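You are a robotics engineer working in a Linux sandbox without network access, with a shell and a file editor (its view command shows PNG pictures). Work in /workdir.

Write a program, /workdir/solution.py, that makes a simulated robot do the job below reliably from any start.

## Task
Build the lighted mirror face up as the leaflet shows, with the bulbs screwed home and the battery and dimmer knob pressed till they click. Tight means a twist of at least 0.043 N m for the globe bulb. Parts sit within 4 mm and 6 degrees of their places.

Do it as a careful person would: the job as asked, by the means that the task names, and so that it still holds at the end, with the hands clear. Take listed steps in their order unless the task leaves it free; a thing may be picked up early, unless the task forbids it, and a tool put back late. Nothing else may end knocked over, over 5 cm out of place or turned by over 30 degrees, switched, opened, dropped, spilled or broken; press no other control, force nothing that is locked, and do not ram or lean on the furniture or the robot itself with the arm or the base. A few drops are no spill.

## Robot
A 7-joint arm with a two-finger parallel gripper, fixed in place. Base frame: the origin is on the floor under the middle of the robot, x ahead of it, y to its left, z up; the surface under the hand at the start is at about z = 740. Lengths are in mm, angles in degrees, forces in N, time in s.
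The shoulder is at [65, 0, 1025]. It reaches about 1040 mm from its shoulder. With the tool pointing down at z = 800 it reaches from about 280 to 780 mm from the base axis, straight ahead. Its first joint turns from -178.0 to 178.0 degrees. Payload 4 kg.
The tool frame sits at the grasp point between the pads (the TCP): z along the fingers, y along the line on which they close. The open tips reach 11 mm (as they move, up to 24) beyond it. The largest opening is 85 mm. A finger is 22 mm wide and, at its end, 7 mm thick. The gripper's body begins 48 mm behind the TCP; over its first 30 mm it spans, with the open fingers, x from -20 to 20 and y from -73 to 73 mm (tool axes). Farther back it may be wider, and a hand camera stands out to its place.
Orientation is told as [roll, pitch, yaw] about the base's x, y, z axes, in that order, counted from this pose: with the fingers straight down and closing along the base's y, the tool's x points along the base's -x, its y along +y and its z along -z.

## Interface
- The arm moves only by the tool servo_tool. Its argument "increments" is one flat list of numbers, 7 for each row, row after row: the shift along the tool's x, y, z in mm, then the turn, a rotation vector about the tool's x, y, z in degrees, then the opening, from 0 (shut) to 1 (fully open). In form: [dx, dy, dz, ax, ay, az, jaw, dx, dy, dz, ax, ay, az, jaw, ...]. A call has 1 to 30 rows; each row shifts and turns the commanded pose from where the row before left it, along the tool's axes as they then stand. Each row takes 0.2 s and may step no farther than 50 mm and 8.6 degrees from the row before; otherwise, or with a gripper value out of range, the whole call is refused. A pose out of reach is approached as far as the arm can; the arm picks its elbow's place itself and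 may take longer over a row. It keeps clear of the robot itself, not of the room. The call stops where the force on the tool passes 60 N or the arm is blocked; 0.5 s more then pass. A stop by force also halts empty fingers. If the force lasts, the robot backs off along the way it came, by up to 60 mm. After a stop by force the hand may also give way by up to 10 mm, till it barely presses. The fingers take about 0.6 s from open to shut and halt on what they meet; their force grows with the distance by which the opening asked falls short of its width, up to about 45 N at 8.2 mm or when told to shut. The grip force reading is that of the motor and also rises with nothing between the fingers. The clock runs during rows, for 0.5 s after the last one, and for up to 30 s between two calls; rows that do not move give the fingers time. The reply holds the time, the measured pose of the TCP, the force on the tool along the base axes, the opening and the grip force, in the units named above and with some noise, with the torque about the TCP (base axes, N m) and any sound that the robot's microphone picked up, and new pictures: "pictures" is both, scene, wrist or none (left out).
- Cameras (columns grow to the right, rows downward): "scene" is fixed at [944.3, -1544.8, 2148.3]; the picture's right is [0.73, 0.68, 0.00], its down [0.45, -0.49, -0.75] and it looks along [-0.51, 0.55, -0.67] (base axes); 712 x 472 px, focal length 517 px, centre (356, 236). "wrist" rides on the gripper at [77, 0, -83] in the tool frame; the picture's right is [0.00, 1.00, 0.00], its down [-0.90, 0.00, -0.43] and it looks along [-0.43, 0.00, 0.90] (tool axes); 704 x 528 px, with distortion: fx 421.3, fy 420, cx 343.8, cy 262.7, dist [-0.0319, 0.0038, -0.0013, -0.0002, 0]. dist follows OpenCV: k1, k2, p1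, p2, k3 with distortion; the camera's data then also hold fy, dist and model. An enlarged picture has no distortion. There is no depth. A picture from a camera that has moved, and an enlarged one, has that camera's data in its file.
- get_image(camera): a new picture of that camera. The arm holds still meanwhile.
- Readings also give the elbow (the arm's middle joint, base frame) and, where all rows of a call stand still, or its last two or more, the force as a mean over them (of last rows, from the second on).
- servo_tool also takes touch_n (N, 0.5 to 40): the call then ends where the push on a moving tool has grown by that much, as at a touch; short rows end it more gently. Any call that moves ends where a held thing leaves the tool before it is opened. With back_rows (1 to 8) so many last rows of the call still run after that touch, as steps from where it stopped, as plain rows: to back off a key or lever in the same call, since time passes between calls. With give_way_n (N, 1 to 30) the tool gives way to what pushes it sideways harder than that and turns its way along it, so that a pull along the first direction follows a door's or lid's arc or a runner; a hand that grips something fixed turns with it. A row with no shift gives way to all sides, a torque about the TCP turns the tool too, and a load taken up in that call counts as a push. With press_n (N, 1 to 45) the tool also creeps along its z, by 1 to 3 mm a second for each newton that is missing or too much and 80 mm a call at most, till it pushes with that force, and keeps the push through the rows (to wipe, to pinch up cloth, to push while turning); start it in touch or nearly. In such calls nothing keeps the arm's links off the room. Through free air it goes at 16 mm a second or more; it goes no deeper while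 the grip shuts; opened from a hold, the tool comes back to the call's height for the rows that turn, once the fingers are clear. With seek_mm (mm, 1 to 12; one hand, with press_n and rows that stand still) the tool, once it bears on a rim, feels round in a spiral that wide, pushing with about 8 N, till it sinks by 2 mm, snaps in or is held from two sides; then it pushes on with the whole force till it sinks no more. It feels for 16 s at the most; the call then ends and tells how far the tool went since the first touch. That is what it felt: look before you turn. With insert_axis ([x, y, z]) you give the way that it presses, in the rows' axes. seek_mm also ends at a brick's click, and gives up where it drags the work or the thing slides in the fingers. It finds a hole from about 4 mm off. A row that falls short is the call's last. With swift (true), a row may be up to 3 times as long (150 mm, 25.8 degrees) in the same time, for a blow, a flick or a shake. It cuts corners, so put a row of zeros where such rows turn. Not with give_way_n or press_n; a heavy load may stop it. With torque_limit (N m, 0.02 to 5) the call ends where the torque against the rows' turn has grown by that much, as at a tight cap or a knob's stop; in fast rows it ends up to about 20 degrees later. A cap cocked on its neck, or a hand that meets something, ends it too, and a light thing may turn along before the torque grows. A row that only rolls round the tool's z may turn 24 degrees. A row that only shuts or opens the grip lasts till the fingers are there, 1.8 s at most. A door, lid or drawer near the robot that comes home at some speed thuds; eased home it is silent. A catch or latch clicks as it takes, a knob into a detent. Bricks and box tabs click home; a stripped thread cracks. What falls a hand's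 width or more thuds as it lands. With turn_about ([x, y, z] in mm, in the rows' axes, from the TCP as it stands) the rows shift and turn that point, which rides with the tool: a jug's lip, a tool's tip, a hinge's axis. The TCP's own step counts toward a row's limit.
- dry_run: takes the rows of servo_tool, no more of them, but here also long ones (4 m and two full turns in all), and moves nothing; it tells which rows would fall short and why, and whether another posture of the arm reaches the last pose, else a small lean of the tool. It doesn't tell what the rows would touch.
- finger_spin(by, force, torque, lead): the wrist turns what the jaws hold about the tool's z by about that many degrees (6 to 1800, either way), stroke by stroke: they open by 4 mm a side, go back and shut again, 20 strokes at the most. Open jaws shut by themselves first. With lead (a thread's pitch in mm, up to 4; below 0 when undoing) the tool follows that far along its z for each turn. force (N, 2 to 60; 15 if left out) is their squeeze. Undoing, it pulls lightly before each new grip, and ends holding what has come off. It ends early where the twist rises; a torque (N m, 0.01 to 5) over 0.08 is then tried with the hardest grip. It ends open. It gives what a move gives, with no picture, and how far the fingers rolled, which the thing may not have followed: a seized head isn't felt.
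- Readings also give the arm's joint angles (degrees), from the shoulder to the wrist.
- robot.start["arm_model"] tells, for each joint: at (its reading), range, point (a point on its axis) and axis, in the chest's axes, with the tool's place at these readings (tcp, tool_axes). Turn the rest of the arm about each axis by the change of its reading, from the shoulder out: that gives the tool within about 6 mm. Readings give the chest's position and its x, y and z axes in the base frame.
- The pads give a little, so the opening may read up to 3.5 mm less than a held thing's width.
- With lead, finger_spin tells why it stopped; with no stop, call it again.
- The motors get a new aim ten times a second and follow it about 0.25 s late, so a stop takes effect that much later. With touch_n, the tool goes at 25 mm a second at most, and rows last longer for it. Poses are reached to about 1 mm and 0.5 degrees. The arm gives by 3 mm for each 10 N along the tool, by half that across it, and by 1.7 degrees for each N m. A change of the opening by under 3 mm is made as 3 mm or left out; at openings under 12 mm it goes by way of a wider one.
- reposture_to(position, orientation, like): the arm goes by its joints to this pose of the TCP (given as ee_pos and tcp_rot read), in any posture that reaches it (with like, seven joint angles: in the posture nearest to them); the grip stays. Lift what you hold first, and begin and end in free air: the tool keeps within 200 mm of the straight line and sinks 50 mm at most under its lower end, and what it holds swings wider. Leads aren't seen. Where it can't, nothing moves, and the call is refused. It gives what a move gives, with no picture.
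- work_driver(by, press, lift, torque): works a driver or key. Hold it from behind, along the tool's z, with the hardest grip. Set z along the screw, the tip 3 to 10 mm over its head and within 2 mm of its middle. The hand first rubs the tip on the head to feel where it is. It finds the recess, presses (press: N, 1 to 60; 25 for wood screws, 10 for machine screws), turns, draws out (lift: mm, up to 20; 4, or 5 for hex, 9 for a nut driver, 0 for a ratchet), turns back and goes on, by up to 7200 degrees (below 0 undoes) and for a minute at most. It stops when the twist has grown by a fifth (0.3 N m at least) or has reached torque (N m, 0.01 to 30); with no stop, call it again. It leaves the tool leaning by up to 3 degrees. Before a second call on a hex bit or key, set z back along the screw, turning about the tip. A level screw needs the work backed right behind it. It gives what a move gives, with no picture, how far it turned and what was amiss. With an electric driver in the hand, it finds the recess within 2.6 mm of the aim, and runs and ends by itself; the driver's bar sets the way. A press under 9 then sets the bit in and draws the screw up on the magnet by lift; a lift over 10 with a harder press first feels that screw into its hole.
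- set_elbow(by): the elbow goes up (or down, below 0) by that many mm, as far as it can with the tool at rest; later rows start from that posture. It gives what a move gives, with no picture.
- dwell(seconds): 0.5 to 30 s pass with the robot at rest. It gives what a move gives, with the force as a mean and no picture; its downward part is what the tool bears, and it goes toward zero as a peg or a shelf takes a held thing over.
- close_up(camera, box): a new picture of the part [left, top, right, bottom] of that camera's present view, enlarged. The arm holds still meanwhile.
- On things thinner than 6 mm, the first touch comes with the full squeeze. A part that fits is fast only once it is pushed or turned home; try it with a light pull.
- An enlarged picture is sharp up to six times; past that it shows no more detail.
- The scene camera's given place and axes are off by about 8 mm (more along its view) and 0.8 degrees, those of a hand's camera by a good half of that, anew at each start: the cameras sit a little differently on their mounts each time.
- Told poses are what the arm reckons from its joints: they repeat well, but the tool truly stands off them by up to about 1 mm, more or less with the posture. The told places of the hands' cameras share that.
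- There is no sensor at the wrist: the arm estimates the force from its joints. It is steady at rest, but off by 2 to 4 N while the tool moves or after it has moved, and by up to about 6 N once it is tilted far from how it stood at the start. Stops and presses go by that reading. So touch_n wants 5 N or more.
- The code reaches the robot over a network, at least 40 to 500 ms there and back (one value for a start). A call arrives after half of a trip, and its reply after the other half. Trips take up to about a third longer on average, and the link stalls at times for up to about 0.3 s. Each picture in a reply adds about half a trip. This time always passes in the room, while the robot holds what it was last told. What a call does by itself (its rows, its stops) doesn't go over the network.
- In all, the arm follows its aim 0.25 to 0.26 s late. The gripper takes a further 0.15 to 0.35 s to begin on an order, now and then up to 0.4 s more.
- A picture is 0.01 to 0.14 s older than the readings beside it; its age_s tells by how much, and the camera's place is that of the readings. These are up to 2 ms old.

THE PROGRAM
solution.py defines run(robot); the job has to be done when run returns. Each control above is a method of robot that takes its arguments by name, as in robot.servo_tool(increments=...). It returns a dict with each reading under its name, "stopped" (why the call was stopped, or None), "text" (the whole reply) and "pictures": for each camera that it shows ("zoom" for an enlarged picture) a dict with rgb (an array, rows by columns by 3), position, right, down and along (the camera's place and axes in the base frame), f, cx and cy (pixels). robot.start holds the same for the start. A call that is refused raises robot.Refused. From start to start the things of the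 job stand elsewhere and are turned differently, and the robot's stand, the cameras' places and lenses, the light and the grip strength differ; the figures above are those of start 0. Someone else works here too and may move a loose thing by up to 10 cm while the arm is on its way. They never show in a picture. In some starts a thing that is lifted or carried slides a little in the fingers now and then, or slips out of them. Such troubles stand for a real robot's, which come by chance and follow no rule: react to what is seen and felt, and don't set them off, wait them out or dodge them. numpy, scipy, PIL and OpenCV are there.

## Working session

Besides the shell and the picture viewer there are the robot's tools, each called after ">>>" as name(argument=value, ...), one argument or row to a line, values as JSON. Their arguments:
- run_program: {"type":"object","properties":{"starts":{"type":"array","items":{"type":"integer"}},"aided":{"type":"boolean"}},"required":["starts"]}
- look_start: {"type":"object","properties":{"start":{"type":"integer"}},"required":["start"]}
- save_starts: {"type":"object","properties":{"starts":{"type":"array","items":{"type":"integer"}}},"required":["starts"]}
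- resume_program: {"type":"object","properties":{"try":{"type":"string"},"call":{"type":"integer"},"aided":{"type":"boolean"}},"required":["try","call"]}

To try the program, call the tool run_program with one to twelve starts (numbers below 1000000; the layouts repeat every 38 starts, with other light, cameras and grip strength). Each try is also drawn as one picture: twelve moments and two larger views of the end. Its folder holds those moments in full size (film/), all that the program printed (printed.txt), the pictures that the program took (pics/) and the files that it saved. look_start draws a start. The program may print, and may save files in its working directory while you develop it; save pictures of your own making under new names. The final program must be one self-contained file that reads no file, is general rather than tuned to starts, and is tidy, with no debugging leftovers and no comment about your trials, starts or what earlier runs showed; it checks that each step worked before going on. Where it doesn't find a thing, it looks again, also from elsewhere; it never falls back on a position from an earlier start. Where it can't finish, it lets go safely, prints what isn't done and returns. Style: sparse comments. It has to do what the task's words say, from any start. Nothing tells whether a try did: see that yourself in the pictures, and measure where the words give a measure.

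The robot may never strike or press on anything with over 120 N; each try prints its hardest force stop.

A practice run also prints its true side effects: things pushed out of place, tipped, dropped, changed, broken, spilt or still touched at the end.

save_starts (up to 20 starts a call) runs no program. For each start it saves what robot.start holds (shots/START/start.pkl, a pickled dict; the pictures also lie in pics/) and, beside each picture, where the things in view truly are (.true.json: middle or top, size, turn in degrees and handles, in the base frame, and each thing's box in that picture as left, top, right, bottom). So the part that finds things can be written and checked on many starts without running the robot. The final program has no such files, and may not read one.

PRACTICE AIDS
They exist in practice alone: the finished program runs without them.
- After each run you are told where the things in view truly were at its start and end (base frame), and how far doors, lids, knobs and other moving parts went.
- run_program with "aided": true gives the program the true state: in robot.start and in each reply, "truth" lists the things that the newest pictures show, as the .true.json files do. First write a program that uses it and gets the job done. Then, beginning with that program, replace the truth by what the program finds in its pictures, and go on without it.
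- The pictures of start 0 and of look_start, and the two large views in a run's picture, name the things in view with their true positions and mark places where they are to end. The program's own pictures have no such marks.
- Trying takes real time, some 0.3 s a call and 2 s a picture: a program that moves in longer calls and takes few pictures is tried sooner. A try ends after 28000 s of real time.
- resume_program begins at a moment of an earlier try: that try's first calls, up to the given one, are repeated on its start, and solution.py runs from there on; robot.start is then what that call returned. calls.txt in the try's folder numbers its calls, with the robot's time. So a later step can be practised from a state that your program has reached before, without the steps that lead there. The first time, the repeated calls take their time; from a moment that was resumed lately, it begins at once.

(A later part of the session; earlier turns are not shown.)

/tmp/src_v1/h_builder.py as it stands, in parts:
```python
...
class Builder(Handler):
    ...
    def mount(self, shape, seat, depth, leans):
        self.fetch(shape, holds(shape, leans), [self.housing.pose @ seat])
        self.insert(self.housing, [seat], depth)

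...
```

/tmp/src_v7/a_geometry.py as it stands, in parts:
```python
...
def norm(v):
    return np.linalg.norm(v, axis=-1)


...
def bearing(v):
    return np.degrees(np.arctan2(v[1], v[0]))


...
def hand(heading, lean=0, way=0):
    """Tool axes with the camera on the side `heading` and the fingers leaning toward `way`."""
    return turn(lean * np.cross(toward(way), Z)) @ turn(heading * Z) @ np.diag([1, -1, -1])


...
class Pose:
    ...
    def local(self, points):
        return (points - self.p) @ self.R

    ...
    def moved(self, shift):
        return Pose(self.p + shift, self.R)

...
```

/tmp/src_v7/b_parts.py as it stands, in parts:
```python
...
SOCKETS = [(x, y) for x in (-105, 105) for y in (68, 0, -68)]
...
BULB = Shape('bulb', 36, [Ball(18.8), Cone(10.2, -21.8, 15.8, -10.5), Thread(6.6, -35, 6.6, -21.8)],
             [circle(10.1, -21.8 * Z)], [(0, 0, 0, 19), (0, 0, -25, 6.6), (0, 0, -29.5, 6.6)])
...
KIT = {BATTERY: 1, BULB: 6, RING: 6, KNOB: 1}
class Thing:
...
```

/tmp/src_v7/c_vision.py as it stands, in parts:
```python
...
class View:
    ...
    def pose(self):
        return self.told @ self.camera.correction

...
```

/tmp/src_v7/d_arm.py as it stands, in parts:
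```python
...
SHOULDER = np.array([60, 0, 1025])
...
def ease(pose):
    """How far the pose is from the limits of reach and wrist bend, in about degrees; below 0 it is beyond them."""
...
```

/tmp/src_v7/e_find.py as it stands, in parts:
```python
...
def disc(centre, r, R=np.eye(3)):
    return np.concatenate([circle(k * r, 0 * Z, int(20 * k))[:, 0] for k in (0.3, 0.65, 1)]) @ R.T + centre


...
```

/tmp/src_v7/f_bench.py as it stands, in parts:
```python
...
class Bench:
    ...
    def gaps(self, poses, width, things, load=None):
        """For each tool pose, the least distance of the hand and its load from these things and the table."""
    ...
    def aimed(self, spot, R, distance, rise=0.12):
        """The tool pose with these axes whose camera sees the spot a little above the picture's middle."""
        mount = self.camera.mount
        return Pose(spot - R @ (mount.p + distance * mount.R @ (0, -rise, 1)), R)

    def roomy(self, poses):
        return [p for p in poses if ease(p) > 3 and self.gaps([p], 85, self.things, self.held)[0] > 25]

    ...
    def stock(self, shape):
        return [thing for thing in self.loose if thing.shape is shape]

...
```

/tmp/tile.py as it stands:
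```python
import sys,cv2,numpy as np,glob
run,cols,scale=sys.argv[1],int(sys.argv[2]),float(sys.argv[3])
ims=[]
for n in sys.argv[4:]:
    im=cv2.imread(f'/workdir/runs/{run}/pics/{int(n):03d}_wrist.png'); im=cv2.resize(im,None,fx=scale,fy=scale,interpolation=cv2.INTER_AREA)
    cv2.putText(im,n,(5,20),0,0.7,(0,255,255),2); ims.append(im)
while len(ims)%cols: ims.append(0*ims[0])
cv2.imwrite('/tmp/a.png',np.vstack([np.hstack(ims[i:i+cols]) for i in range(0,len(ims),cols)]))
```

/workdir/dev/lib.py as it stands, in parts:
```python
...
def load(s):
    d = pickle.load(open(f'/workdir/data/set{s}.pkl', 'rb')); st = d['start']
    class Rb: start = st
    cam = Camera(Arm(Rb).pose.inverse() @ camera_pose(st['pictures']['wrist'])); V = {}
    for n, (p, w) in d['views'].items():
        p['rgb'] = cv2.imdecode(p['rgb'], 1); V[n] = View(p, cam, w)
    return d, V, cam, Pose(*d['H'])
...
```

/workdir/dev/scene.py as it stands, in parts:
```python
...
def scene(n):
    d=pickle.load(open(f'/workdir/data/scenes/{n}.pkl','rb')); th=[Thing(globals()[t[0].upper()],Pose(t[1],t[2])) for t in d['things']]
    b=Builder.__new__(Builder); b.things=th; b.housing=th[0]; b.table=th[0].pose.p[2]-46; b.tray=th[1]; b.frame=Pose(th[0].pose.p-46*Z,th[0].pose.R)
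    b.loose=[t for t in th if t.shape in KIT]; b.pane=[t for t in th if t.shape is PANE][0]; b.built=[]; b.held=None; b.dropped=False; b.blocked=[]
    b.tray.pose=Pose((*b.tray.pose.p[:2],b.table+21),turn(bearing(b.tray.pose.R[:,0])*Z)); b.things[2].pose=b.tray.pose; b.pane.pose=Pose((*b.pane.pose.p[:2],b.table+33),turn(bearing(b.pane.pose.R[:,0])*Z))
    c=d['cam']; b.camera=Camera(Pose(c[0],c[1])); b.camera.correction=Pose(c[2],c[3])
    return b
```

```bash
cd /workdir; cat src/b_parts.py; sed -n '1,/def persist/p' src/h_builder.py
```

```text
# ---------------------------------------------------------------- the parts of the kit

class Shape:
    def __init__(self, name, size, solids, edges, spheres=()):
        self.name, self.size, self.solids = name, size, solids
        self.edges = np.concatenate([NO_CURVE, *edges])
        self.spheres = np.array([(*p, 0) for p in self.edges[::3, 0]] + list(spheres))


SOCKETS = [(x, y) for x in (-105, 105) for y in (68, 0, -68)]
SOCKET_TOP, GLOBE_HOME, PANE_THICKNESS = 22, 44, 3
SHAFT, POCKET = (0, -74), (0, 10)
POCKET_RIM = np.add(POCKET, [(36, 23.5), (15, 23.5), (15, 43), (-15, 43), (-15, 23.5), (-36, 23.5),
                             (-36, -23.5), (-15, -23.5), (-15, -43), (15, -43), (15, -23.5), (36, -23.5)])
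TRAY_HOLES = [(x, y, 0) for x in (-70, 0, 70) for y in (-35, 35)]


# Flat parts have their origin in the middle of their top, small parts in their middle, the bulb in its globe's.
HOUSING = Shape('housing', 170,
                [Hollowed(Box(-125, 125, -95, 95, -40, 0), Box(-36, 36, -13.5, 33.5, -18, 9), Box(-15, 15, -33, 53, -18, 9)),
                 Cone(6, 0, 6, 3, at=SHAFT), Cone(3, 3, 3, 10.4, at=SHAFT), Cone(3, 10.4, 1.8, 12.4, at=SHAFT),
                 *[Cone(10.5, 0, 10.5, SOCKET_TOP, at=s) for s in SOCKETS]],
                [rectangle(-125, 125, -95, 95, 0, 14), polygon(POCKET_RIM, 0, 7),
                 circle(6, (*SHAFT, 3), 12), circle(1.8, (*SHAFT, 12.4), 6),
                 *[circle(r, (*s, z), 16) for s in SOCKETS for r, z in ((10.5, 0), (10.1, 21.9), (7.85, 22.2))]])
PANE = Shape('pane', 180, [Box(-140, 140, -110, 110, -PANE_THICKNESS, 0)],
             [rectangle(-140, 140, -110, 110, 0, 10), circle(7.4, (*SHAFT, 0), 12),
              *[circle(11.5, (*s, 0), 20) for s in SOCKETS]])
TRAY = Shape('tray', 110, [Box(-90, 90, -55, 55, -15, 0)],
             [rectangle(-90, 90, -55, 55, 0, 10), *[circle(7.75, h, 12) for h in TRAY_HOLES]])
# In the tray's frame: the mat, the pane's rails, and the space beyond the end of the bench.
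BOARD = Shape('board', 2000, [Box(-695, 185, -220, 80, -21, -15), Box(-627, -475, -117, -9, -15, 9),
                              Box(-999, -860, -999, 999, -99, 999)], [])
LEAFLET = Shape('leaflet', 400, [Box(-212, 212, 0, 305, -6, 0), Box(-165, 165, 0, 305, -200, 0)],
                [rectangle(-212, 212, 0, 305, 0, 10)])
BATTERY = Shape('battery', 45, [Box(-35, 35, -22.5, 22.5, -8, 8)],
                [rectangle(-34.6, 34.6, -22.1, 22.1, 7.6, 4), rectangle(-15.3, 15.3, -17.3, 17.3, 8.1, 3)])
RING = Shape('ring', 20, [Cone(17.5, -7, 17.5, 7, bore=12)],
             [circle(r, z * Z) for r in (17.5, 12) for z in (7, -7)])
KNOB = Shape('knob', 16, [Cone(12.9, -8, 12.9, 6.8), Cone(12.9, 6.8, 11.7, 8)],
             [circle(12.9, 6.8 * Z), circle(12.9, -7 * Z), circle(11.7, 8 * Z, 16)])
BULB = Shape('bulb', 36, [Ball(18.8), Cone(10.2, -21.8, 15.8, -10.5), Thread(6.6, -35, 6.6, -21.8)],
             [circle(10.1, -21.8 * Z)], [(0, 0, 0, 19), (0, 0, -25, 6.6), (0, 0, -29.5, 6.6)])
GLOBE = Shape('globe', 20, BULB.solids[:1], [])
SOCKET = Shape('socket', 25, [Cone(10.5, 0, 10.5, SOCKET_TOP)], [circle(10.5, 0 * Z), circle(10.5, 21 * Z)])
KIT = {BATTERY: 1, BULB: 6, RING: 6, KNOB: 1}


class Thing:
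    def __init__(self, shape, pose):
        self.shape, self.pose = shape, pose

    def distance(self, points):
        q = self.pose.local(points)
        return np.min([solid.distance(q) for solid in self.shape.solids], axis=0)

    def gap(self, other):
        return (other.distance(self.pose(self.shape.spheres[:, :3])) - self.shape.spheres[:, 3]).min()

    def outline(self, eye, others=()):
        """Its edges and silhouettes that show from `eye`, in its own frame."""
        curve = np.concatenate([self.shape.edges, *[s.silhouette(self.pose.local(eye)) for s in self.shape.solids]])
        points = self.pose(curve[:, 0])
        rays = unit(eye - points)
        blockers = [self, *[t for t in others if t is not self and t.may_hide(self, eye)]]
        travelled, hidden = np.full(len(points), 0.8), np.zeros(len(points), bool)
        for _ in range(22):
            gap = np.min([t.distance(points + rays * travelled[:, None]) for t in blockers], axis=0)
            hidden |= gap < -0.2
            travelled = np.minimum(travelled + np.maximum(gap, 1.2), norm(eye - points))
        return curve[~hidden]

    def may_hide(self, other, eye):
        way = np.linspace(other.pose.p, eye, 12)
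        return self.distance(way).min() < other.shape.size + 15


class Assembly(Thing):
    """A host and parts that are built onto it, as one rigid thing."""

    def __init__(self, host, parts):
        super().__init__(host.shape, host.pose)
        self.members = [Thing(t.shape, host.pose.inverse() @ t.pose) for t in [host, *parts]]

    def outline(self, eye, others=()):
        eye, back = self.pose.local(eye), self.pose.inverse()
        others = [*self.members, *[Thing(t.shape, back @ t.pose) for t in others]]
        return np.concatenate([t.outline(eye, others) @ t.pose.R.T + [t.pose.p, 0 * Z] for t in self.members])


def fingertip(width):
    """How far the fingertips reach beyond the TCP at this opening."""
    return np.sqrt(57.5 ** 2 - (width / 2 - 5.5) ** 2) - 33


def finger(width, side):
    """Spheres (x, y, z, r) that fill one finger with its linkage."""
    y, tip = width / 2, fingertip(width)
    swung = np.radians(39 - 46 * width / 85)
    knuckle = np.array([30.6 + 31.7 * np.cos(swung), -83.5 + 31.7 * np.sin(swung)])
    joint = np.array([y + 25.5, tip - 51])
    spheres = [(x, y + dy, tip - dz, 1.5) for x in (-9.5, -3, 3, 9.5) for dy in (1.5, 6) for dz in (1.5, 7, 13, 20, 28)]
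    spheres += [(x, y + dy, tip - dz, r) for x in (-6, 6) for dy, dz, r in ((7, 24, 5), (9, 33, 7), (16, 43, 8))]
    spheres += [(x, *yz, 8) for x in (-6, 6) for yz in np.linspace(joint, knuckle, 4)]
    spheres += [(x, *yz, 8) for x in (-12, 12) for yz in np.linspace((y + 7.5, tip - 44), (13, -77), 4)]
    return np.array(spheres) * (1, side, 1, 1)


WRIST = np.array([(0, y, -72, 22) for y in (-20, 0, 20)] + [(0, 0, -z, 46) for z in range(112, 340, 28)]
                 + [(79, 0, -90, 22), (55, 0, -112, 16)] + [(55, y, -185, 24) for y in (-30, 0, 30)], float)


def gripper(width):
    return np.concatenate([finger(width, 1), finger(width, -1), WRIST])


HAND = Shape('hand', 340, [], [], gripper(22))


# ---------------------------------------------------------------- building the mirror

TORQUE, PITCH = 0.08, 2.8
SNAP_FITS = BATTERY, KNOB


class Seat:
    """A part's place: the height of its origin when home, when merely put in, and as it first meets the housing."""

    def __init__(self, shape, at, home, rest, entry, leans):
        self.shape, self.leans, self.travel, self.depth = shape, leans, rest - home, entry - rest
        self.home, self.rest = Pose((*at, home)), Pose((*at, rest))
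        self.part = Thing(shape, None)


def flat(yaw, dip):
    """Tool axes in the pane's frame: the pads above and below it, the fingers along y turned by `yaw` and dipped."""
    along = toward(90 - yaw)
    return turn(-dip * X) @ np.c_[np.cross(-Z, along), -Z, along]


def at_edge(x, yaw, dip, above, depth=0):
    """A tool pose at the pane's lower front edge."""
    R = flat(yaw, dip)
    return Pose((x, -110, -PANE_THICKNESS) + R @ (0, -above, depth), R)


def tipped(pose, y, degrees):
    """The pane's pose with its front raised about the line across its underside at y."""
    pivot = Pose((0, y, -PANE_THICKNESS))
    return pose @ pivot @ Pose(R=turn(-degrees * X)) @ pivot.inverse()


def stroke(centre, heading, lean, sweep):
    """Leaning tool poses that turn a globe clockwise about the vertical."""
    return [Pose(centre - (sweep - a) * PITCH / 360 * Z, hand(heading + a, lean, heading + a)).back(GRIPS[BULB][1])
            for a in np.linspace(sweep, -sweep, 13)]


def rolled(a, b):
    """How far the hand turns clockwise from pose a to pose b."""
    return wrap(bearing(a.R[:, 1]) - bearing(b.R[:, 1]))


class Builder(Handler):
    def fetch(self, shape, ways, goals):
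        """Pick up a part of this kind for these goals: one that lies on the mirror, else the nearest."""
        if not self.stock(shape) and not self.search(shape, self.arm.pose.p, 3):
            raise Trouble(f'a {shape.name} was not found')
        for _ in range(6):
            parts = sorted(self.stock(shape), key=lambda t: (t.pose.p[2] < self.table + 50, norm(t.pose.p - SHOULDER)))
            if shape is BATTERY and self.dropped and parts and label_down(parts[0], self.inspect(parts[0])):
                self.turn_over(parts[0])
            elif any(self.pick(thing, self.plans(thing, ways, goals)) for thing in parts):
                return
            elif not any(move(thing) for move in (self.shift, self.make_room) for thing in parts if thing in self.loose):
                break
        raise Trouble(f'no way to take a {shape.name}')

    def shift(self, thing):
        """Move a part to where it is easier to take, a bulb into the tray if it can; tells whether there was a way."""
        say('shift', self.told(thing))
        self.inspect(thing)
        spots = self.free_spots(thing.shape)
        options = [(any_holds(thing.shape), spots, self.lay_down)]
        if thing.shape is BULB:
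            holes = [self.tray.pose @ hole for hole in self.free_holes()]
            anyhow = self.free_spots(BULB, anyhow=True)
            options = [(holds(BULB, (20, 32, 44), sides=(180,)), holes, self.stand_in_tray), *options,
                       (askew_holds((20, 35, 50, 68, 90)) + cap_holds(), spots, self.lay_down),
                       (holds(BULB, (90, 112, 135, 158)), anyhow, self.lay_down),
                       (askew_holds((68, 90, 112, 130, 145, 160)), anyhow, self.lay_down)]
        for ways, goals, put in options:
            if self.pick(thing, self.plans(thing, ways, goals)):
                return put()
        return thing.shape is BULB and self.drag(thing)

    def turn_over(self, battery):
        """Stand the battery on one end, leaning so that it topples onto its other face."""
        ways = [Hold(*GRIPS[BATTERY], lean, 0, -lean / 4, 5.5) for lean in (58, 64)]
        goals = [Pose(spot.p + 27 * Z, turn(yaw * Z) @ turn(112 * Y))
                 for spot in self.free_spots(BATTERY) for yaw in range(0, 360, 30)]
        if self.pick(battery, self.plans(battery, ways, goals)):
            self.set_down(goals)
            self.search(BATTERY, self.release().pose.p, 1)
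        else:
            self.shift(battery)

    def make_room(self, thing):
        """Lay aside a loose part that hems this one in; tells whether there was a way."""
        for other in sorted((t for t in self.loose if t is not thing and thing.gap(t) < 45), key=thing.gap):
            say('make room', self.told(thing), self.told(other))
            if self.pick(other, self.plans(other, any_holds(other.shape), self.free_spots(other.shape))):
                return self.lay_down()

    def height_in(self, seat, views):
        """How far above its home these pictures show a part in the seat, or None if they show none."""
        home, others = self.housing.pose @ seat.home, self.but(seat.part)
        tries = [Thing(seat.shape, home.moved(z * Z)) for z in np.arange(0, seat.travel + 2, 1.5)]
        seen = max(tries, key=lambda t: evidence(t, views, others, 0.6))
        score = fit(seen, views, (0.7, 0.7, 1.5), 0.5, others, reach=2)
        if seat.shape in SNAP_FITS:
            score = confirmed(seen, views, others)
        off = home.local(seen.pose.p)
        say('in seat', self.told(seen), score, agreement(seen, views, others), off)
        if score > 0.45 and norm(off[:2]) < 3 and abs(off[2] - seat.travel / 2) < seat.travel / 2 + 3:
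            return off[2]

    def measure(self, seat, view):
        """The part's height above its home, from this picture or else from closer looks; None if it isn't there."""
        height = view and self.height_in(seat, [view])
        if height is None:
            views = self.close_looks(self.housing.pose(seat.rest.p + 12 * Z), seat.part)
            if not self.track(self.housing, views):
                self.refind(self.housing)
                views = self.close_looks(self.housing.pose(seat.rest.p + 12 * Z), seat.part)
            height = self.height_in(seat, views)
        self.things, self.built = self.but(seat.part), [thing for thing in self.built if thing is not seat.part]
        if height is not None:
            self.count_in(seat, height)
        elif seat.shape is RING:
            self.find_cocked(seat, views)
        return height

    def find_cocked(self, seat, views):
        """Count a ring that hangs askew on its socket, or leans on it, among the loose parts."""
        top = self.housing.pose(seat.home.p + 12 * Z)
        poses = [Pose(top + out * toward(way) - out / 8 * Z, turn(tilt * toward(way + 90)))
                 for tilt, out in ((18, 0), (36, 0), (36, 24)) for way in range(0, 360, 30)]
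        ring = Thing(RING, best_fit(RING, [*poses, Pose(top + 7 * Z)], views, self.things, 9))
        say('cocked', self.told(ring), agreement(ring, views, self.things))
        if agreement(ring, views, self.things) > 0.5:
            self.things.append(ring)
            self.loose.append(ring)

    def count_in(self, seat, height):
        seat.part.pose = self.housing.pose @ seat.home.moved(height * Z)
        self.things.append(seat.part)
        self.built.append(seat.part)

    def install(self, seat):
        shape, place, height = seat.shape, self.housing.pose(seat.rest.p), None
        for thing in self.stock(shape):
            if norm(thing.pose.p - place) < 12:
                self.forget(thing)
        if seat.part in self.things or self.missing(shape):
            height = self.measure(seat, self.look(place, 230))
        if height is None:
            self.fetch(shape, holds(shape, seat.leans), [self.housing.pose @ seat.rest])
            self.arm.clicked = False
            self.insert(self.housing, [seat.rest], seat.depth)
            if shape in SNAP_FITS:
                self.arm.jaw = 0
                self.push(((self.housing.pose @ seat.home) @ self.held.pose.inverse()).p[2] - 2)
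            self.release()
            self.count_in(seat, 0 if self.arm.clicked else seat.travel)
            height = self.measure(seat, self.snap())
        if height is not None and (shape is BULB or shape in SNAP_FITS and (height > 2.5 or not self.arm.clicked)):
            self.screw_home(seat.part) if shape is BULB else self.press_home(seat.part)
            height = self.measure(seat, self.snap())
        if height is None:
            self.dropped = True
            raise Trouble(f'the {shape.name} is not in its place')
        if height > 2.5:
            raise Trouble(f'the {shape.name} is not home')

    def fit_bulb(self, seat, ring):
        if seat.part not in self.things:
            self.install(ring)
        self.install(seat)

    def push(self, lowest):
        """Push straight down until there is a click, the force is at its limit or the TCP is at the height `lowest`."""
        aim, force = self.arm.pose, np.zeros(3)
        for _ in range(30):
            aim, start = aim.moved((*0.12 * force[:2], -np.clip((54 - force[2]) / 4, 1, 4))), aim
            if not self.arm.move(aim, step=2, start=start):
                return
            force = np.array(self.arm.reply['wrist_force'])
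            say('   pushed', self.arm.pose.p[2] - lowest, self.arm.pose.p - aim.p, force, turn_of(self.arm.pose.R @ aim.R.T))
            if force[2] > (20 if self.arm.clicked else 51) or self.arm.pose.p[2] < lowest:
                break
        self.arm.move(self.arm.pose.moved(-Z), step=4, start=aim)
        say('   eased', self.arm.pose.p[2] - lowest, self.arm.reply['wrist_force'])

    def press_home(self, part):
        """Push on the part with shut fingers until it has clicked."""
        top, out = part.pose(8 * Z), bearing(part.pose.p - SHOULDER)
        tools = [Pose(top, hand(out + swivel, lean, out)).back(fingertip(0))
                 for lean in (0, 4, 8) for swivel in (0, 40, -40)]
        tools = [tool for tool in tools if ease(tool.moved(15 * Z)) > 1]
        self.arm.grip(0)
        self.travel(*[tool.moved(15 * Z) for tool in tools])
        self.arm.move(self.arm.pose.moved(-20 * Z), step=3, touch_n=6)
        self.push(self.arm.pose.p[2] - 16)
        self.arm.move(self.arm.pose.moved(60 * Z), step=15)
        self.arm.grip(70)
        if not self.arm.clicked:
            raise Trouble(f'the {part.shape.name} did not click')

    def screw_home(self, bulb):
        tight = self.screw(bulb)
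        if self.arm.width < self.arm.jaw - 5:
            self.arm.grip(self.arm.jaw)
        self.back_off()
        if not tight:
            raise Trouble('the bulb did not come tight')

    def screw(self, bulb):
        centre, others = bulb.pose.p, self.but(bulb)
        out, self.arm.jaw = bearing(centre - SHOULDER), GRIPS[BULB][0] + 12
        upright = Pose(centre + GRIPS[BULB][1] * Z, hand(out))
        path = ease(upright.back(32)) > 2 and self.route(upright.back(32), [upright])
        if path:
            self.follow(*path)
            self.follow(upright, step=8, touch_n=10)
            return self.spin()
        for lean, sweep, swivel in product((14, 22, 30, 38), (45, 35), (0, 15, -15)):
            poses = stroke(centre, out + swivel, lean, sweep)
            lowest = [pose.moved(-8 * Z) for pose in poses]
            room = min(map(ease, [poses[0].back(32), *poses, *lowest]))
            if room > 3 and self.gaps(lowest, self.arm.jaw, others).min() > 2:
                path = self.route(poses[0].back(32), poses[::3])
                if path:
                    say('wind', lean, sweep, swivel)
                    self.follow(*path)
                    self.follow(poses[0], step=8, touch_n=10)
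                    return self.wind(centre, out + swivel, lean, sweep)
        raise Trouble('no way to turn the bulb')

    def spin(self):
        stops = 0
        for _ in range(7):
            reply = self.arm.note(self.robot.finger_spin(by=400, force=15, torque=TORQUE, lead=PITCH))
            say('spin', reply['stopped'], reply['fingers rolled'], self.arm.pose.p, self.arm.width)
            stops = ('twist' in (reply['stopped'] or '')) * (1 + stops * (reply['fingers rolled'] < 60))
            if stops == 2 or reply['stopped'] and not stops:
                break
        return stops == 2

    def wind(self, centre, heading, lean, sweep):
        """Screw in a bulb that the hand can only reach leaning, until it has had its turns and resists three strokes."""
        width, lowest = GRIPS[BULB][0], self.housing.pose.p[2] + GLOBE_HOME
        needed, turned, stops, aim = min(centre[2] - lowest + 2, 8.2) / PITCH * 360, 0, 0, None
        while turned < needed + 500:
            poses = stroke(np.r_[centre[:2], max(centre[2] - turned * PITCH / 360, lowest)], heading, lean, sweep)
            if aim:
                self.follow(*[pose for pose in poses[:0:-1] if rolled(pose, aim) > 3], poses[0], start=aim)
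            self.arm.grip(width - 3.5)
            say('   grip', self.arm.width, self.arm.reply['gripper_force'], self.arm.pose.p - poses[0].p)
            free = self.arm.move(*poses[1:], start=poses[0], torque_limit=0.25)
            aim = poses[-1] if free else self.arm.pose
            say('   stroke', free, rolled(poses[0], aim), turned, self.arm.reply['moment'], self.arm.reply['wrist_force'])
            turned += max(rolled(poses[0], aim), 25)
            stops = (not free) * (1 + stops * (rolled(poses[0], aim) < 45))
            self.arm.grip(width + 12)
            if stops >= 3 and turned > needed:
                return True
        return False

    def pane_moves(self, x, yaw):
        """The tool's poses to pinch the pane, lift it, hang it on the far sockets and let its front down."""
        pane, grip, seat = self.pane.pose, at_edge(x, yaw, 0, 1.5), self.housing.pose.moved(PANE_THICKNESS * Z)
        pinch = pane @ at_edge(x, yaw, 27 + max(yaw - 15, 0) / 5, 9)
        lifted = tipped(pane, 72 if pane.p[2] > seat.p[2] - 5 else 49, 19) @ grip
        hung = tipped(seat.moved(SOCKET_TOP * Z), 68, 8) @ grip
        abreast = lifted.p + ((seat.p - pane.p) @ seat.R[:, 1]) * seat.R[:, 1]
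        raised = Pose((*abreast[:2], hung.p[2] + 62), lifted.R)
        lowering = [seat.moved(z * Z) @ at_edge(x, yaw, dip, 11, depth)
                    for z, dip, depth in ((22, 27, 0), (14, 35, -12), (-3, 35, -14), (-3, 35, -60))]
        return [pinch.back(STANDOFF).moved(70 * Z), pinch.back(STANDOFF), pinch], [lifted, raised], hung, lowering

    def pane_grips(self):
        """Places and yaws for the grip on the pane, the best first, each with the loose parts that are in its way."""
        found, fixed = [], self.but(self.pane, self.housing, *self.loose)
        for x, yaw in product(range(-75, 91, 15), (5, 10, 15, 20, 25, 30, 36, 42)):
            pinch, lift, hung, lowering = self.pane_moves(x, yaw)
            poses = [*pinch, *lift, hung, *lowering]
            room, lever = min(map(ease, poses)), abs(toward(yaw) @ (x, 110, 0))
            if room > 0 and min(*self.gaps([*pinch, *lowering], 22, fixed), *self.gaps([*lift, hung], 3, fixed)) > -0.5:
                blockers = [t for t in self.loose if min(Thing(HAND, pose).gap(t) for pose in poses) < 4]
                found.append((lever / 20 + abs(yaw - 15) / 8 - min(room, 12) / 2 + len(blockers), x, yaw, blockers))
        return [grip[1:] for grip in sorted(found, key=lambda grip: grip[0])]

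    def pane_plan(self, grips):
        """The first of these grips with which the arm can do all the moves, and the path to it."""
        for x, yaw, blockers in grips:
            pinch, lift, hung, lowering = self.pane_moves(x, yaw)
            margin = -15 * toward(bearing(hung.back(WRIST_TO_TCP).p))
            path = (x, yaw) not in self.failed_grips and self.route(
                pinch[0], [*pinch[1:], *lift, hung.moved(20 * Z + margin), hung.moved(-14 * Z + margin), *lowering])
            say('   grip', x, yaw, len(blockers), bool(path))
            if path:
                return x, yaw, blockers, path
        raise Trouble('no way to take the pane')

    def shut_in(self, thing):
        """Whether the seated pane would keep the hand from this part."""
        seated = Thing(PANE, self.housing.pose.moved(PANE_THICKNESS * Z))
        things = [seated, *self.but(self.pane, *self.loose)]
        return thing.gap(seated) < 3 or thing.gap(seated) < 45 and not self.plans(
            thing, any_holds(thing.shape), self.free_spots(thing.shape), things)

    def clear_way(self):
        """Move the parts that the pane would shut in or the hand would meet; tells whether any was moved."""
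        parts = dict.fromkeys([*filter(self.shut_in, self.loose), *self.pane_plan(self.pane_grips())[2]])
        return any([self.shift(part) for part in parts if part in self.loose])

    def see_pane(self):
        """Measure the pane from above; tells whether it is down on the housing."""
        views = self.overviews(self.pane, 290)
        score = fit(self.pane, views, (4, 4, 10), 2, self.but(self.housing), reach=5)
        if score < 0.45:
            views = self.overviews(self.pane, 380)
            levels = (self.table + 33, *self.housing.pose.p[2] + PANE_THICKNESS + np.array([0, SOCKET_TOP]))
            hints = [Pose((*self.pane.pose.p[:2], z), self.housing.pose.R) for z in levels]
            finds = [find_large(PANE, views, hint, 120, range(-24, 25, 3), []) for hint in hints]
            seen, score = max(finds, key=lambda find: find[1])
            if score < 0.4:
                raise Trouble('the pane was not found again')
            self.pane.pose = seen.pose
        if abs(self.pane.pose.p[2] - self.table - 33) < 2.5 and angle(self.pane.pose.R[:, 2], Z) < 2:
            self.level(self.pane, self.table + 33, views)
        off = self.housing.pose.local(self.pane.pose.p) - PANE_THICKNESS * Z
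        say('pane', self.told(self.pane), score, off)
        if norm(off) < 60:
            self.track(self.housing, views)
            off = self.housing.pose.local(self.pane.pose.p) - PANE_THICKNESS * Z
        return norm(off) < 3.5 and angle(self.pane.pose.R[:, 2], Z) < 2.5

    def fit_pane(self):
        for _ in range(6):
            seated = self.see_pane()
            if seated or not self.clear_way():
                break
        if not seated:
            self.hang_pane()
            if not self.see_pane():
                raise Trouble('the pane is not down on the housing')
        self.pane.pose = Pose((*self.pane.pose.p[:2], self.housing.pose.p[2] + PANE_THICKNESS), self.housing.pose.R)
        self.built.append(self.pane)

    def hang_pane(self):
        self.arm.jaw = 22
        x, yaw, _, path = self.pane_plan([grip for grip in self.pane_grips() if not grip[2]])
        pinch, lift, hung, lowering = self.pane_moves(x, yaw)
        say('pane plan', x, yaw)
        self.failed_grips.add((x, yaw))
        self.follow(*path)
        self.pinch_pane(*pinch)
        self.carry_pane([pinch[2], *lift, hung.moved(20 * Z), hung.moved(6 * Z), hung.moved(-7 * Z)])
        self.failed_grips.remove((x, yaw))
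        bent = norm(turn_of(self.arm.pose.R @ hung.R.T))
        say('probe', bent, turn_of(self.arm.pose.R @ hung.R.T) @ self.housing.pose.R, self.arm.pose.p - hung.moved(-7 * Z).p)
        missed = bent > 0.75
        last = hung.moved((0 if missed else -14) * Z)
        if self.arm.move(last, step=3, start=hung.moved(-7 * Z)):
            self.arm.jaw = 22
            self.arm.move(*lowering[:1 if missed else -1], step=3, sweep=3, start=last)
        self.pane.pose = self.housing.pose.moved((PANE_THICKNESS + SOCKET_TOP * missed) * Z)
        self.arm.grip(22)
        self.arm.move(self.arm.pose.back(50), step=10)
        self.follow(self.arm.pose.moved(100 * Z))
        self.arm.jaw = 85

    def pinch_pane(self, high, before, pinch):
        self.follow(before, step=30)
        seen = Thing(PANE, self.pane.pose)
        score = fit(seen, [self.snap()], 1, 0.3, self.but(self.pane), reach=2)
        say('pane edge', score, seen.pose.p - self.pane.pose.p)
        if score < 0.4 or norm(seen.pose.p - self.pane.pose.p) > 3 or not self.arm.move(pinch, step=10, touch_n=10):
            self.follow(before, high, step=15)
            raise Trouble('the pane could not be taken where it was seen')
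        self.arm.grip(0)

    def carry_pane(self, poses):
        """Take the pinched pane through these poses, or else back the way it came."""
        for i, step in enumerate((3, 8, 20, 6, 3)):
            moved = self.arm.move(poses[i + 1], step=step, sweep=1.5, start=poses[i])
            say('carried', moved, self.arm.width, self.arm.reply['joint angles'], self.arm.pose.p - poses[i + 1].p, self.arm.reply['wrist_force'])
            if not self.arm.holding:
                self.pane.pose = Pose(self.pane.pose.p + (self.arm.pose.p - poses[0].p) * (1, 1, 0), self.pane.pose.R)
            elif moved:
                continue
            else:
                self.arm.move(*poses[i::-1], step=5, sweep=1.5)
            self.arm.grip(22)
            self.back_off(60)
            raise Trouble('the pane could not be carried to the housing')

    def recover(self):
        """After a mishap: raise the hand, put down what it holds, and look for what it has lost."""
        self.arm.move(self.arm.pose.moved(30 * Z), step=15)
        if self.held and self.arm.holding:
            holes = [self.tray.pose @ hole for hole in self.free_holes() if self.held.shape is BULB]
            self.stand_in_tray() if self.can_land(holes) else self.lay_down()
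        elif self.held:
            lost, self.held, self.dropped = self.held, None, True
            self.arm.jaw = 85
            self.search(lost.shape, self.arm.pose(lost.pose.p), 2)

    def persist(self, step, *arguments):
```

```bash
cd /workdir; cat > /tmp/j2.py <<'E'
import pickle,sys,glob,os
import numpy as np
np.set_printoptions(suppress=True,precision=0,linewidth=200)
for f in sorted(glob.glob('shots/*/start.pkl'),key=lambda f:int(f.split('/')[1])):
    st=pickle.load(open(f,'rb')); print(f.split('/')[1],np.array(st['ee_pos']),np.array(st['tcp_rot']),np.array(st['joint angles']))
E
python /tmp/j2.py; ls -la runs/052_start130/pics | tail -8; cat runs/052_start130/printed.txt; grep -n "def angle" -A3 src/a_geometry.py; sed -n 1,75p src/a_geometry.py
```

```text
0 [  88.  459. 1015.] [ 0.  0. -0.] [85. 22. -1. 84.  1. 73. 93.]
1 [ 417.  194. 1042.] [0. 0. 0.] [  1.  18. -37.  90.  11.  76. 141.]
2 [  44.  458. 1026.] [0. 0. 0.] [91. 22. -1. 83.  0. 75. 88.]
3 [ 210.  455. 1024.] [ 0. -0.  0.] [ 75.  24.   6.  80.  -2.  76. 110.]
4 [ 422.  318. 1071.] [0. 0. 0.] [ 39.  24.  -3.  72.   1.  85. 138.]
5 [ 218.  389. 1076.] [0. 0. 0.] [ 67.  15.  -1.  83.   0.  82. 112.]
6 [ 452.   86. 1107.] [ 0. -0. -0.] [-30.  22. -63.  80.  19.  89. 149.]
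7 [ 232.  350. 1040.] [0. 0. 0.] [ 62.  12.  -2.  94.   0.  74. 116.]
8 [ 393.  352. 1012.] [ 0. -0.  0.] [ 46.  25.  -0.  80.   0.  75. 134.]
9 [ 174.  426. 1045.] [-0.  0. -0.] [ 75.  19.   1.  84.  -0.  77. 106.]
10 [ 184.  421. 1030.] [0. 0. 0.] [ 74.  19.   0.  86.   0.  75. 107.]
11 [ 458.  293. 1022.] [ 0. -0. -0.] [ 28.  27. -14.  76.   6.  77. 139.]
12 [ 430.  164. 1052.] [0. 0. 0.] [ -2.  17. -34.  89.  10.  78. 147.]
13 [ 394.  238. 1101.] [ 0. -0.  0.] [ 18.  15. -23.  81.   6.  86. 139.]
14 [ 137.  439. 1060.] [0. 0. 0.] [77. 19. -4. 81.  2. 80. 99.]
15 [ 382.  185. 1082.] [ 0. -0.  0.] [ -2.  11. -39.  90.   7.  81. 143.]
16 [  75.  369. 1076.] [0. 0. 0.] [87.  8. -1. 92.  0. 80. 92.]
17 [ 460.   16. 1099.] [0. 0. 0.] [-46.  35. -89.  82.  36.  96. 142.]
18 [ 448.  102. 1083.] [0. 0. 0.] [-30.  25. -68.  84.  23.  86. 143.]
19 [ 449.  -98. 1055.] [-0.  0.  0.] [   8.   14.   29.   91.   -7.   78. -158.]
20 [ 458.  -43. 1044.] [0. 0. 0.] [122. -50.  76.  93.  48.  99. 136.]
21 [ 476.  262. 1018.] [0. 0. 0.] [ 22.  27. -16.  77.   7.  76. 142.]
22 [ 414.  200. 1032.] [0. 0. 0.] [  1.  18. -38.  91.  12.  74. 139.]
23 [ 508.  132. 1021.] [0. 0. 0.] [-16.  32. -54.  81.  26.  80. 141.]
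24 [ 195.  432. 1023.] [0. 0. 0.] [ 72.  21.  -0.  85.   0.  74. 108.]
25 [ 246.  397. 1066.] [0. 0. 0.] [ 63.  18.  -2.  81.   1.  81. 115.]
26 [  25.  375. 1100.] [0. 0. 0.] [94.  9. -1. 87.  0. 84. 85.]
27 [ 485.   38. 1095.] [ 0. -0.  0.] [-38.  33. -77.  78.  32.  93. 145.]
28 [ 352.  277. 1034.] [0. 0. 0.] [ 37.  14.  -8.  92.   2.  73. 135.]
29 [ 460.  290. 1057.] [0. 0. 0.] [ 32.  26.  -7.  71.   3.  83. 142.]
30 [ 301.  305. 1067.] [0. 0. 0.] [ 50.  11.  -1.  90.   0.  79. 128.]
31 [ 305.  344. 1096.] [ 0.  0. -0.] [ 55.  15.   1.  80.  -0.  85. 126.]
32 [  99.  449. 1043.] [0. 0. 0.] [85. 20.  0. 82.  0. 78. 95.]
33 [ 366.  280. 1066.] [0. 0. 0.] [ 36.  15.  -9.  86.   2.  80. 136.]
34 [ 456.  -60. 1062.] [0. 0. 0.] [119. -45.  79.  90.  44.  97. 143.]
35 [ 241.  290. 1104.] [0. 0. 0.] [ 58.   4.  -0.  92.   0.  84. 122.]
36 [ 357.  289. 1103.] [0. 0. 0.] [ 43.  14.  -1.  80.   0.  86. 136.]
37 [ 187.  326. 1095.] [0. 0. 0.] [ 68.   5.  -0.  92.   0.  83. 112.]
38 [  78.  453. 1020.] [-0.  0. -0.] [88. 21.  0. 85.  0. 74. 92.]
39 [ 461.   14. 1100.] [-0. -0.  0.] [-46.  33. -85.  81.  33.  95. 145.]
-rw-r--r-- 1 agent agent    277 Jan  1  1970 649_wrist.json
-rw-r--r-- 1 agent agent 414741 Jan  1  1970 649_wrist.png
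-rw-r--r-- 1 agent agent    275 Jan  1  1970 653_wrist.json
-rw-r--r-- 1 agent agent 414322 Jan  1  1970 653_wrist.png
-rw-r--r-- 1 agent agent    277 Jan  1  1970 657_wrist.json
-rw-r--r-- 1 agent agent 413002 Jan  1  1970 657_wrist.png
-rw-r--r-- 1 agent agent    274 Jan  1  1970 661_wrist.json
-rw-r--r-- 1 agent agent 412554 Jan  1  1970 661_wrist.png
Not done: bulb 6 and all that follows it in the leaflet (no view of the bulb).
31:def angle(a, b):
32-    return np.degrees(np.arctan2(norm(np.cross(a, b)), np.dot(a, b)))
33-
34-
"""Builds the lighted mirror: battery, pane, trim rings, bulbs and dimmer knob, in the leaflet's order."""
from functools import cached_property
from itertools import combinations, islice, product

import cv2
import numpy as np
from scipy.optimize import least_squares
from scipy.spatial.transform import Rotation

X, Y, Z = np.eye(3)


class Trouble(Exception):
    pass


# ---------------------------------------------------------------- geometry (mm, degrees)

def norm(v):
    return np.linalg.norm(v, axis=-1)


def unit(v):
    return v / np.maximum(norm(v), 1e-9)[..., None]


def wrap(degrees):
    return (degrees + 180) % 360 - 180


def angle(a, b):
    return np.degrees(np.arctan2(norm(np.cross(a, b)), np.dot(a, b)))


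def bearing(v):
    return np.degrees(np.arctan2(v[1], v[0]))


def toward(degrees):
    return np.array([np.cos(np.radians(degrees)), np.sin(np.radians(degrees)), 0])


def turn(vector):
    return Rotation.from_rotvec(vector, degrees=True).as_matrix()


def turn_of(R):
    return Rotation.from_matrix(R).as_rotvec(degrees=True)


def swing(a, b):
    """The shortest turn that takes direction a to b."""
    return unit(np.cross(a, b) + 1e-7 * X) * angle(a, b)


def hand(heading, lean=0, way=0):
    """Tool axes with the camera on the side `heading` and the fingers leaning toward `way`."""
    return turn(lean * np.cross(toward(way), Z)) @ turn(heading * Z) @ np.diag([1, -1, -1])


def heading_and_tilt(R):
    tilt = swing(-Z, R[:, 2])
    return bearing(turn(-tilt) @ R[:, 0]), tilt


class Pose:
    def __init__(self, p=(0, 0, 0), R=np.eye(3)):
        self.p, self.R = np.array(p, float), R

    def __call__(self, points):
        return np.asarray(points) @ self.R.T + self.p

    def __matmul__(self, other):
        return Pose(self(other.p), self.R @ other.R)
```

```bash
cd /workdir; cat > /tmp/v130b.py <<'E'
exec(open('/workdir/dev/scene.py').read())
b=scene(16)
b.pane.pose=b.housing.pose.moved(3*Z)
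for t in b.things[:5]: print(b.told(t), np.round(t.pose.p), bearing(t.pose.R[:,0]))
bulb=min(b.stock(BULB),key=lambda t:norm(t.pose.p[:2]-(614,579)))
print(b.told(bulb),bulb.pose.p,bulb.pose.R[:,2])
b.loose=[bulb]; b.things=[t for t in b.things if t.shape not in KIT or t is bulb]
for s in SOCKETS[:]:
    if s!=(105,-68): b.things.append(Thing(BULB,b.housing.pose@Pose((*s,44))))
for spot in (bulb.pose.p*(1,1,0)+759*Z, np.array([614,579,759.]),np.array([620,585,759.]),np.array([625,570,759.])):
  out=bearing(spot-SHOULDER); around=disc(spot+8*Z,16); print('spot',spot,b.frame.local(spot),[(t.shape.name,round(float(t.distance(spot[None])[0]))) for t in b.things[:5]])
  for distance,swivel,lean in product((210,260,330),(0,-50,50),(15,28,40,52,2)):
    middle=b.aimed(spot,hand(out+swivel,lean,out),distance); pair=[middle.moved(s*0.21*distance*middle.R[:,1]) for s in (1,-1)]
    sight=np.concatenate([np.linspace(around,p(b.camera.mount.p),24)[2:] for p in pair])
    hid=[(t.shape.name,round(t.distance(sight).min())) for t in b.things if t is not bulb and t.distance(sight).min()<3]
    if len(b.roomy(pair))==2: print('  ',distance,swivel,lean,[round(ease(p)) for p in pair],np.round(b.gaps(pair,85,b.things)),hid)
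E
python /tmp/v130b.py | head -90; grep -c . runs/052_start130/calls.txt; tail -75 runs/052_start130/calls.txt | awk '{printf "%s:%s ",$1,$4}'; cat runs/052_start130/pics/661_wrist.json; ls runs/052_start130/pics/*.png | tail -32 | xargs -n1 basename | tr '\n' ' '; cat tile.py
```

```text
housing@[ 0  0 46] t0 [328. 613. 786.] -44.75578308190574
tray@[255  35  21] t0 [534. 458. 761.] -44.804132991727116
board@[255  35  21] t0 [534. 458. 761.] -44.804132991727116
leaflet@[  4 146   2] t60 [433. 714. 742.] -44.234246417629045
pane@[ 0  0 49] t0 [328. 613. 789.] -44.75578308190574
bulb@[238 173  49] t60 [618.11 568.3  788.52] [-0.18 -0.84  0.5 ]
spot [618.11 568.3  759.  ] [237.53 172.56  19.11] [('housing', 137), ('tray', 82), ('board', 59), ('leaflet', 23), ('pane', 119)]
   210 0 15 [20, 20] [65. 49.] [('leaflet', 3)]
   210 0 28 [67, 67] [80. 33.] []
   210 -50 28 [82, 50] [53. 40.] []
   210 -50 40 [104, 92] [26. 63.] []
   210 50 28 [50, 82] [81. 40.] [('leaflet', 2)]
   210 50 40 [92, 104] [70. 26.] [('leaflet', 2)]
   260 0 15 [12, 12] [89. 84.] [('leaflet', 2)]
   260 0 28 [65, 65] [113.  57.] []
   260 0 40 [108, 108] [114.  35.] []
   260 -50 28 [87, 47] [97. 70.] []
   260 -50 40 [92, 95] [ 64. 101.] []
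   260 -50 52 [58, 85] [29. 95.] []
   260 50 28 [47, 87] [102.  49.] [('leaflet', 3)]
   260 50 40 [95, 92] [118.  32.] []
   330 0 28 [59, 59] [159. 153.] []
   330 0 40 [101, 101] [187. 134.] []
   330 0 52 [59, 59] [164. 103.] []
   330 -50 28 [81, 39] [172. 113.] []
   330 -50 40 [80, 95] [133. 155.] []
   330 -50 52 [36, 74] [ 79. 172.] []
   330 50 28 [40, 81] [131. 114.] []
   330 50 40 [95, 80] [169.  47.] []
   330 50 52 [74, 36] [171.  32.] []
spot [614. 579. 759.] [227.08 177.26  19.1 ] [('housing', 131), ('tray', 87), ('board', 63), ('leaflet', 16), ('pane', 113)]
   210 0 15 [17, 17] [59. 48.] [('leaflet', -3)]
   210 0 28 [65, 65] [74. 31.] [('leaflet', -3)]
   210 -50 28 [80, 47] [53. 36.] [('leaflet', -1)]
   210 -50 40 [106, 89] [26. 59.] [('leaflet', -1)]
   210 50 28 [47, 80] [75. 36.] [('leaflet', -2)]
   210 50 40 [89, 106] [70. 26.] [('leaflet', -3)]
   260 0 15 [10, 10] [82. 81.] [('leaflet', -3)]
   260 0 28 [63, 63] [107.  55.] [('leaflet', -2)]
   260 0 40 [107, 107] [114.  31.] [('leaflet', -2)]
   260 -50 28 [85, 44] [97. 66.] [('leaflet', 0)]
   260 -50 40 [95, 93] [64. 98.] [('leaflet', 1)]
   260 -50 52 [60, 88] [29. 95.] [('leaflet', 2)]
   260 50 28 [45, 85] [91. 43.] [('leaflet', -2)]
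   260 50 40 [93, 95] [116.  27.] [('leaflet', -2)]
   330 0 28 [57, 57] [153. 150.] [('leaflet', -2)]
   330 0 40 [100, 100] [181. 134.] [('leaflet', -1)]
   330 0 52 [62, 62] [164. 102.] [('leaflet', 2)]
   330 -50 28 [81, 37] [172. 109.] [('leaflet', 2)]
   330 -50 40 [83, 94] [118. 151.] []
   330 -50 52 [38, 76] [ 77. 172.] []
   330 50 28 [37, 81] [122. 112.] [('leaflet', -2)]
   330 50 40 [94, 82] [161.  43.] [('leaflet', 0)]
   330 50 52 [76, 38] [171.  28.] [('leaflet', 2)]
spot [620. 585. 759.] [227.11 185.75  19.1 ] [('housing', 137), ('tray', 96), ('board', 72), ('leaflet', 21), ('pane', 119)]
   210 0 15 [13, 13] [51. 51.] [('leaflet', -3)]
   210 0 28 [61, 61] [57. 35.] [('leaflet', -3)]
   210 -50 28 [76, 43] [53. 29.] [('leaflet', 0)]
   210 -50 40 [111, 85] [26. 52.] [('leaflet', -1)]
   210 50 28 [43, 76] [56. 37.] [('leaflet', -3)]
   210 50 40 [85, 110] [71. 26.] [('leaflet', -2)]
   260 0 15 [5, 5] [75. 73.] [('leaflet', -3)]
   260 0 28 [59, 59] [100.  93.] [('leaflet', -2)]
   260 0 40 [105, 105] [114.  33.] [('leaflet', -2)]
   260 -50 28 [81, 40] [97. 59.] [('leaflet', 0)]
   260 -50 40 [99, 89] [64. 90.] [('leaflet', 0)]
   260 -50 52 [65, 92] [29. 95.] [('leaflet', 0)]
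   260 50 28 [41, 81] [86. 40.] [('leaflet', -2)]
   330 0 28 [53, 53] [146. 143.] [('leaflet', -2)]
   330 0 40 [99, 99] [173. 133.] [('leaflet', -2)]
   330 0 52 [66, 66] [149. 103.] [('leaflet', -3)]
   330 -50 28 [80, 33] [167. 102.] [('leaflet', 0)]
   330 -50 40 [87, 90] [118. 144.] [('leaflet', 0)]
   330 -50 52 [42, 80] [ 75. 172.] [('leaflet', 2)]
   330 50 28 [34, 80] [116. 113.] [('leaflet', -3)]
   330 50 40 [90, 86] [154.  42.] [('leaflet', -2)]
spot [625. 570. 759.] [241.23 178.62  19.11] [('housing', 143), ('tray', 88), ('board', 65), ('leaflet', 28), ('pane', 125)]
   210 0 15 [17, 17] [61. 56.] []
   210 0 28 [64, 64] [75. 38.] []
   210 -50 28 [79, 47] [53. 34.] []
   210 -50 40 [107, 89] [26. 57.] []
   210 50 28 [47, 79] [77. 42.] []
   210 50 40 [89, 107] [70. 26.] []
   260 0 15 [9, 9] [85. 78.] []
   260 0 28 [62, 62] [109.  94.] []
   260 0 40 [107, 107] [114.  37.] []
   260 -50 28 [84, 44] [97. 65.] []
   260 -50 40 [95, 92] [64. 96.] []
   260 -50 52 [61, 88] [29. 95.] []
   260 50 28 [44, 84] [101.  49.] [('leaflet', 3)]
607
533:servo_tool 534:servo_tool 535:servo_tool 536:dry_run 537:servo_tool 538:get_image 539:servo_tool 540:servo_tool 541:servo_tool 542:servo_tool 543:dry_run 544:servo_tool 545:get_image 546:servo_tool 547:get_image 548:dry_run 549:servo_tool 550:get_image 551:servo_tool 552:servo_tool 553:servo_tool 554:servo_tool 555:dry_run 556:servo_tool 557:get_image 558:dry_run 559:servo_tool 560:get_image 561:servo_tool 562:servo_tool 563:servo_tool 564:servo_tool 565:servo_tool 566:get_image 567:dry_run 568:servo_tool 569:servo_tool 570:finger_spin 571:finger_spin 572:finger_spin 573:finger_spin 574:servo_tool 575:get_image 576:dry_run 577:servo_tool 578:get_image 579:servo_tool 580:dry_run 581:servo_tool 582:get_image 583:servo_tool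 584:dry_run 585:servo_tool 586:get_image 587:servo_tool 588:dry_run 589:servo_tool 590:get_image 591:servo_tool 592:dry_run 593:servo_tool 594:get_image 595:servo_tool 596:dry_run 597:servo_tool 598:get_image 599:servo_tool 600:dry_run 601:servo_tool 602:get_image 603:servo_tool 604:dry_run 605:servo_tool 606:get_image 607:servo_tool {"position": [343.3, 467.6, 1025.7], "right": [0.8554, -0.5179, 0.0049], "down": [-0.5179, -0.8554, 0.0042], "along": [0.002, -0.0062, -1.0], "f": 421.3, "cx": 343.8, "cy": 262.7, "fy": 420.0, "dist": [-0.0319, 0.0038, -0.0013, -0.0002, 0], "model": "radial", "age_s": 0.05}511_wrist.png 514_wrist.png 516_wrist.png 519_wrist.png 526_wrist.png 534_wrist.png 536_wrist.png 539_wrist.png 546_wrist.png 549_wrist.png 557_wrist.png 568_wrist.png 571_wrist.png 574_wrist.png 576_wrist.png 583_wrist.png 590_wrist.png 597_wrist.png 599_wrist.png 603_wrist.png 610_wrist.png 613_wrist.png 619_wrist.png 629_wrist.png 632_wrist.png 636_wrist.png 641_wrist.png 645_wrist.png 649_wrist.png 653_wrist.png 657_wrist.png 661_wrist.png import sys,cv2,numpy as np
# tile.py out cols scale files...
out,cols,sc=sys.argv[1],int(sys.argv[2]),float(sys.argv[3])
ims=[]
for f in sys.argv[4:]:
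    a=cv2.imread(f); W,H=int(704*sc),int(528*sc)
    k=min(W/a.shape[1],H/a.shape[0]); a=cv2.resize(a,(min(W,int(a.shape[1]*k)),min(H,int(a.shape[0]*k))),interpolation=cv2.INTER_AREA if k<1 else cv2.INTER_CUBIC)
    b=np.zeros((H,W,3),np.uint8); b[:a.shape[0],:a.shape[1]]=a
    cv2.putText(b,f.split('/')[-1][:-4],(4,16),0,.55,(0,255,255),2); ims.append(b)
while len(ims)%cols: ims.append(ims[0]*0)
cv2.imwrite(out,np.vstack([np.hstack(ims[i:i+cols]) for i in range(0,len(ims),cols)]))
```

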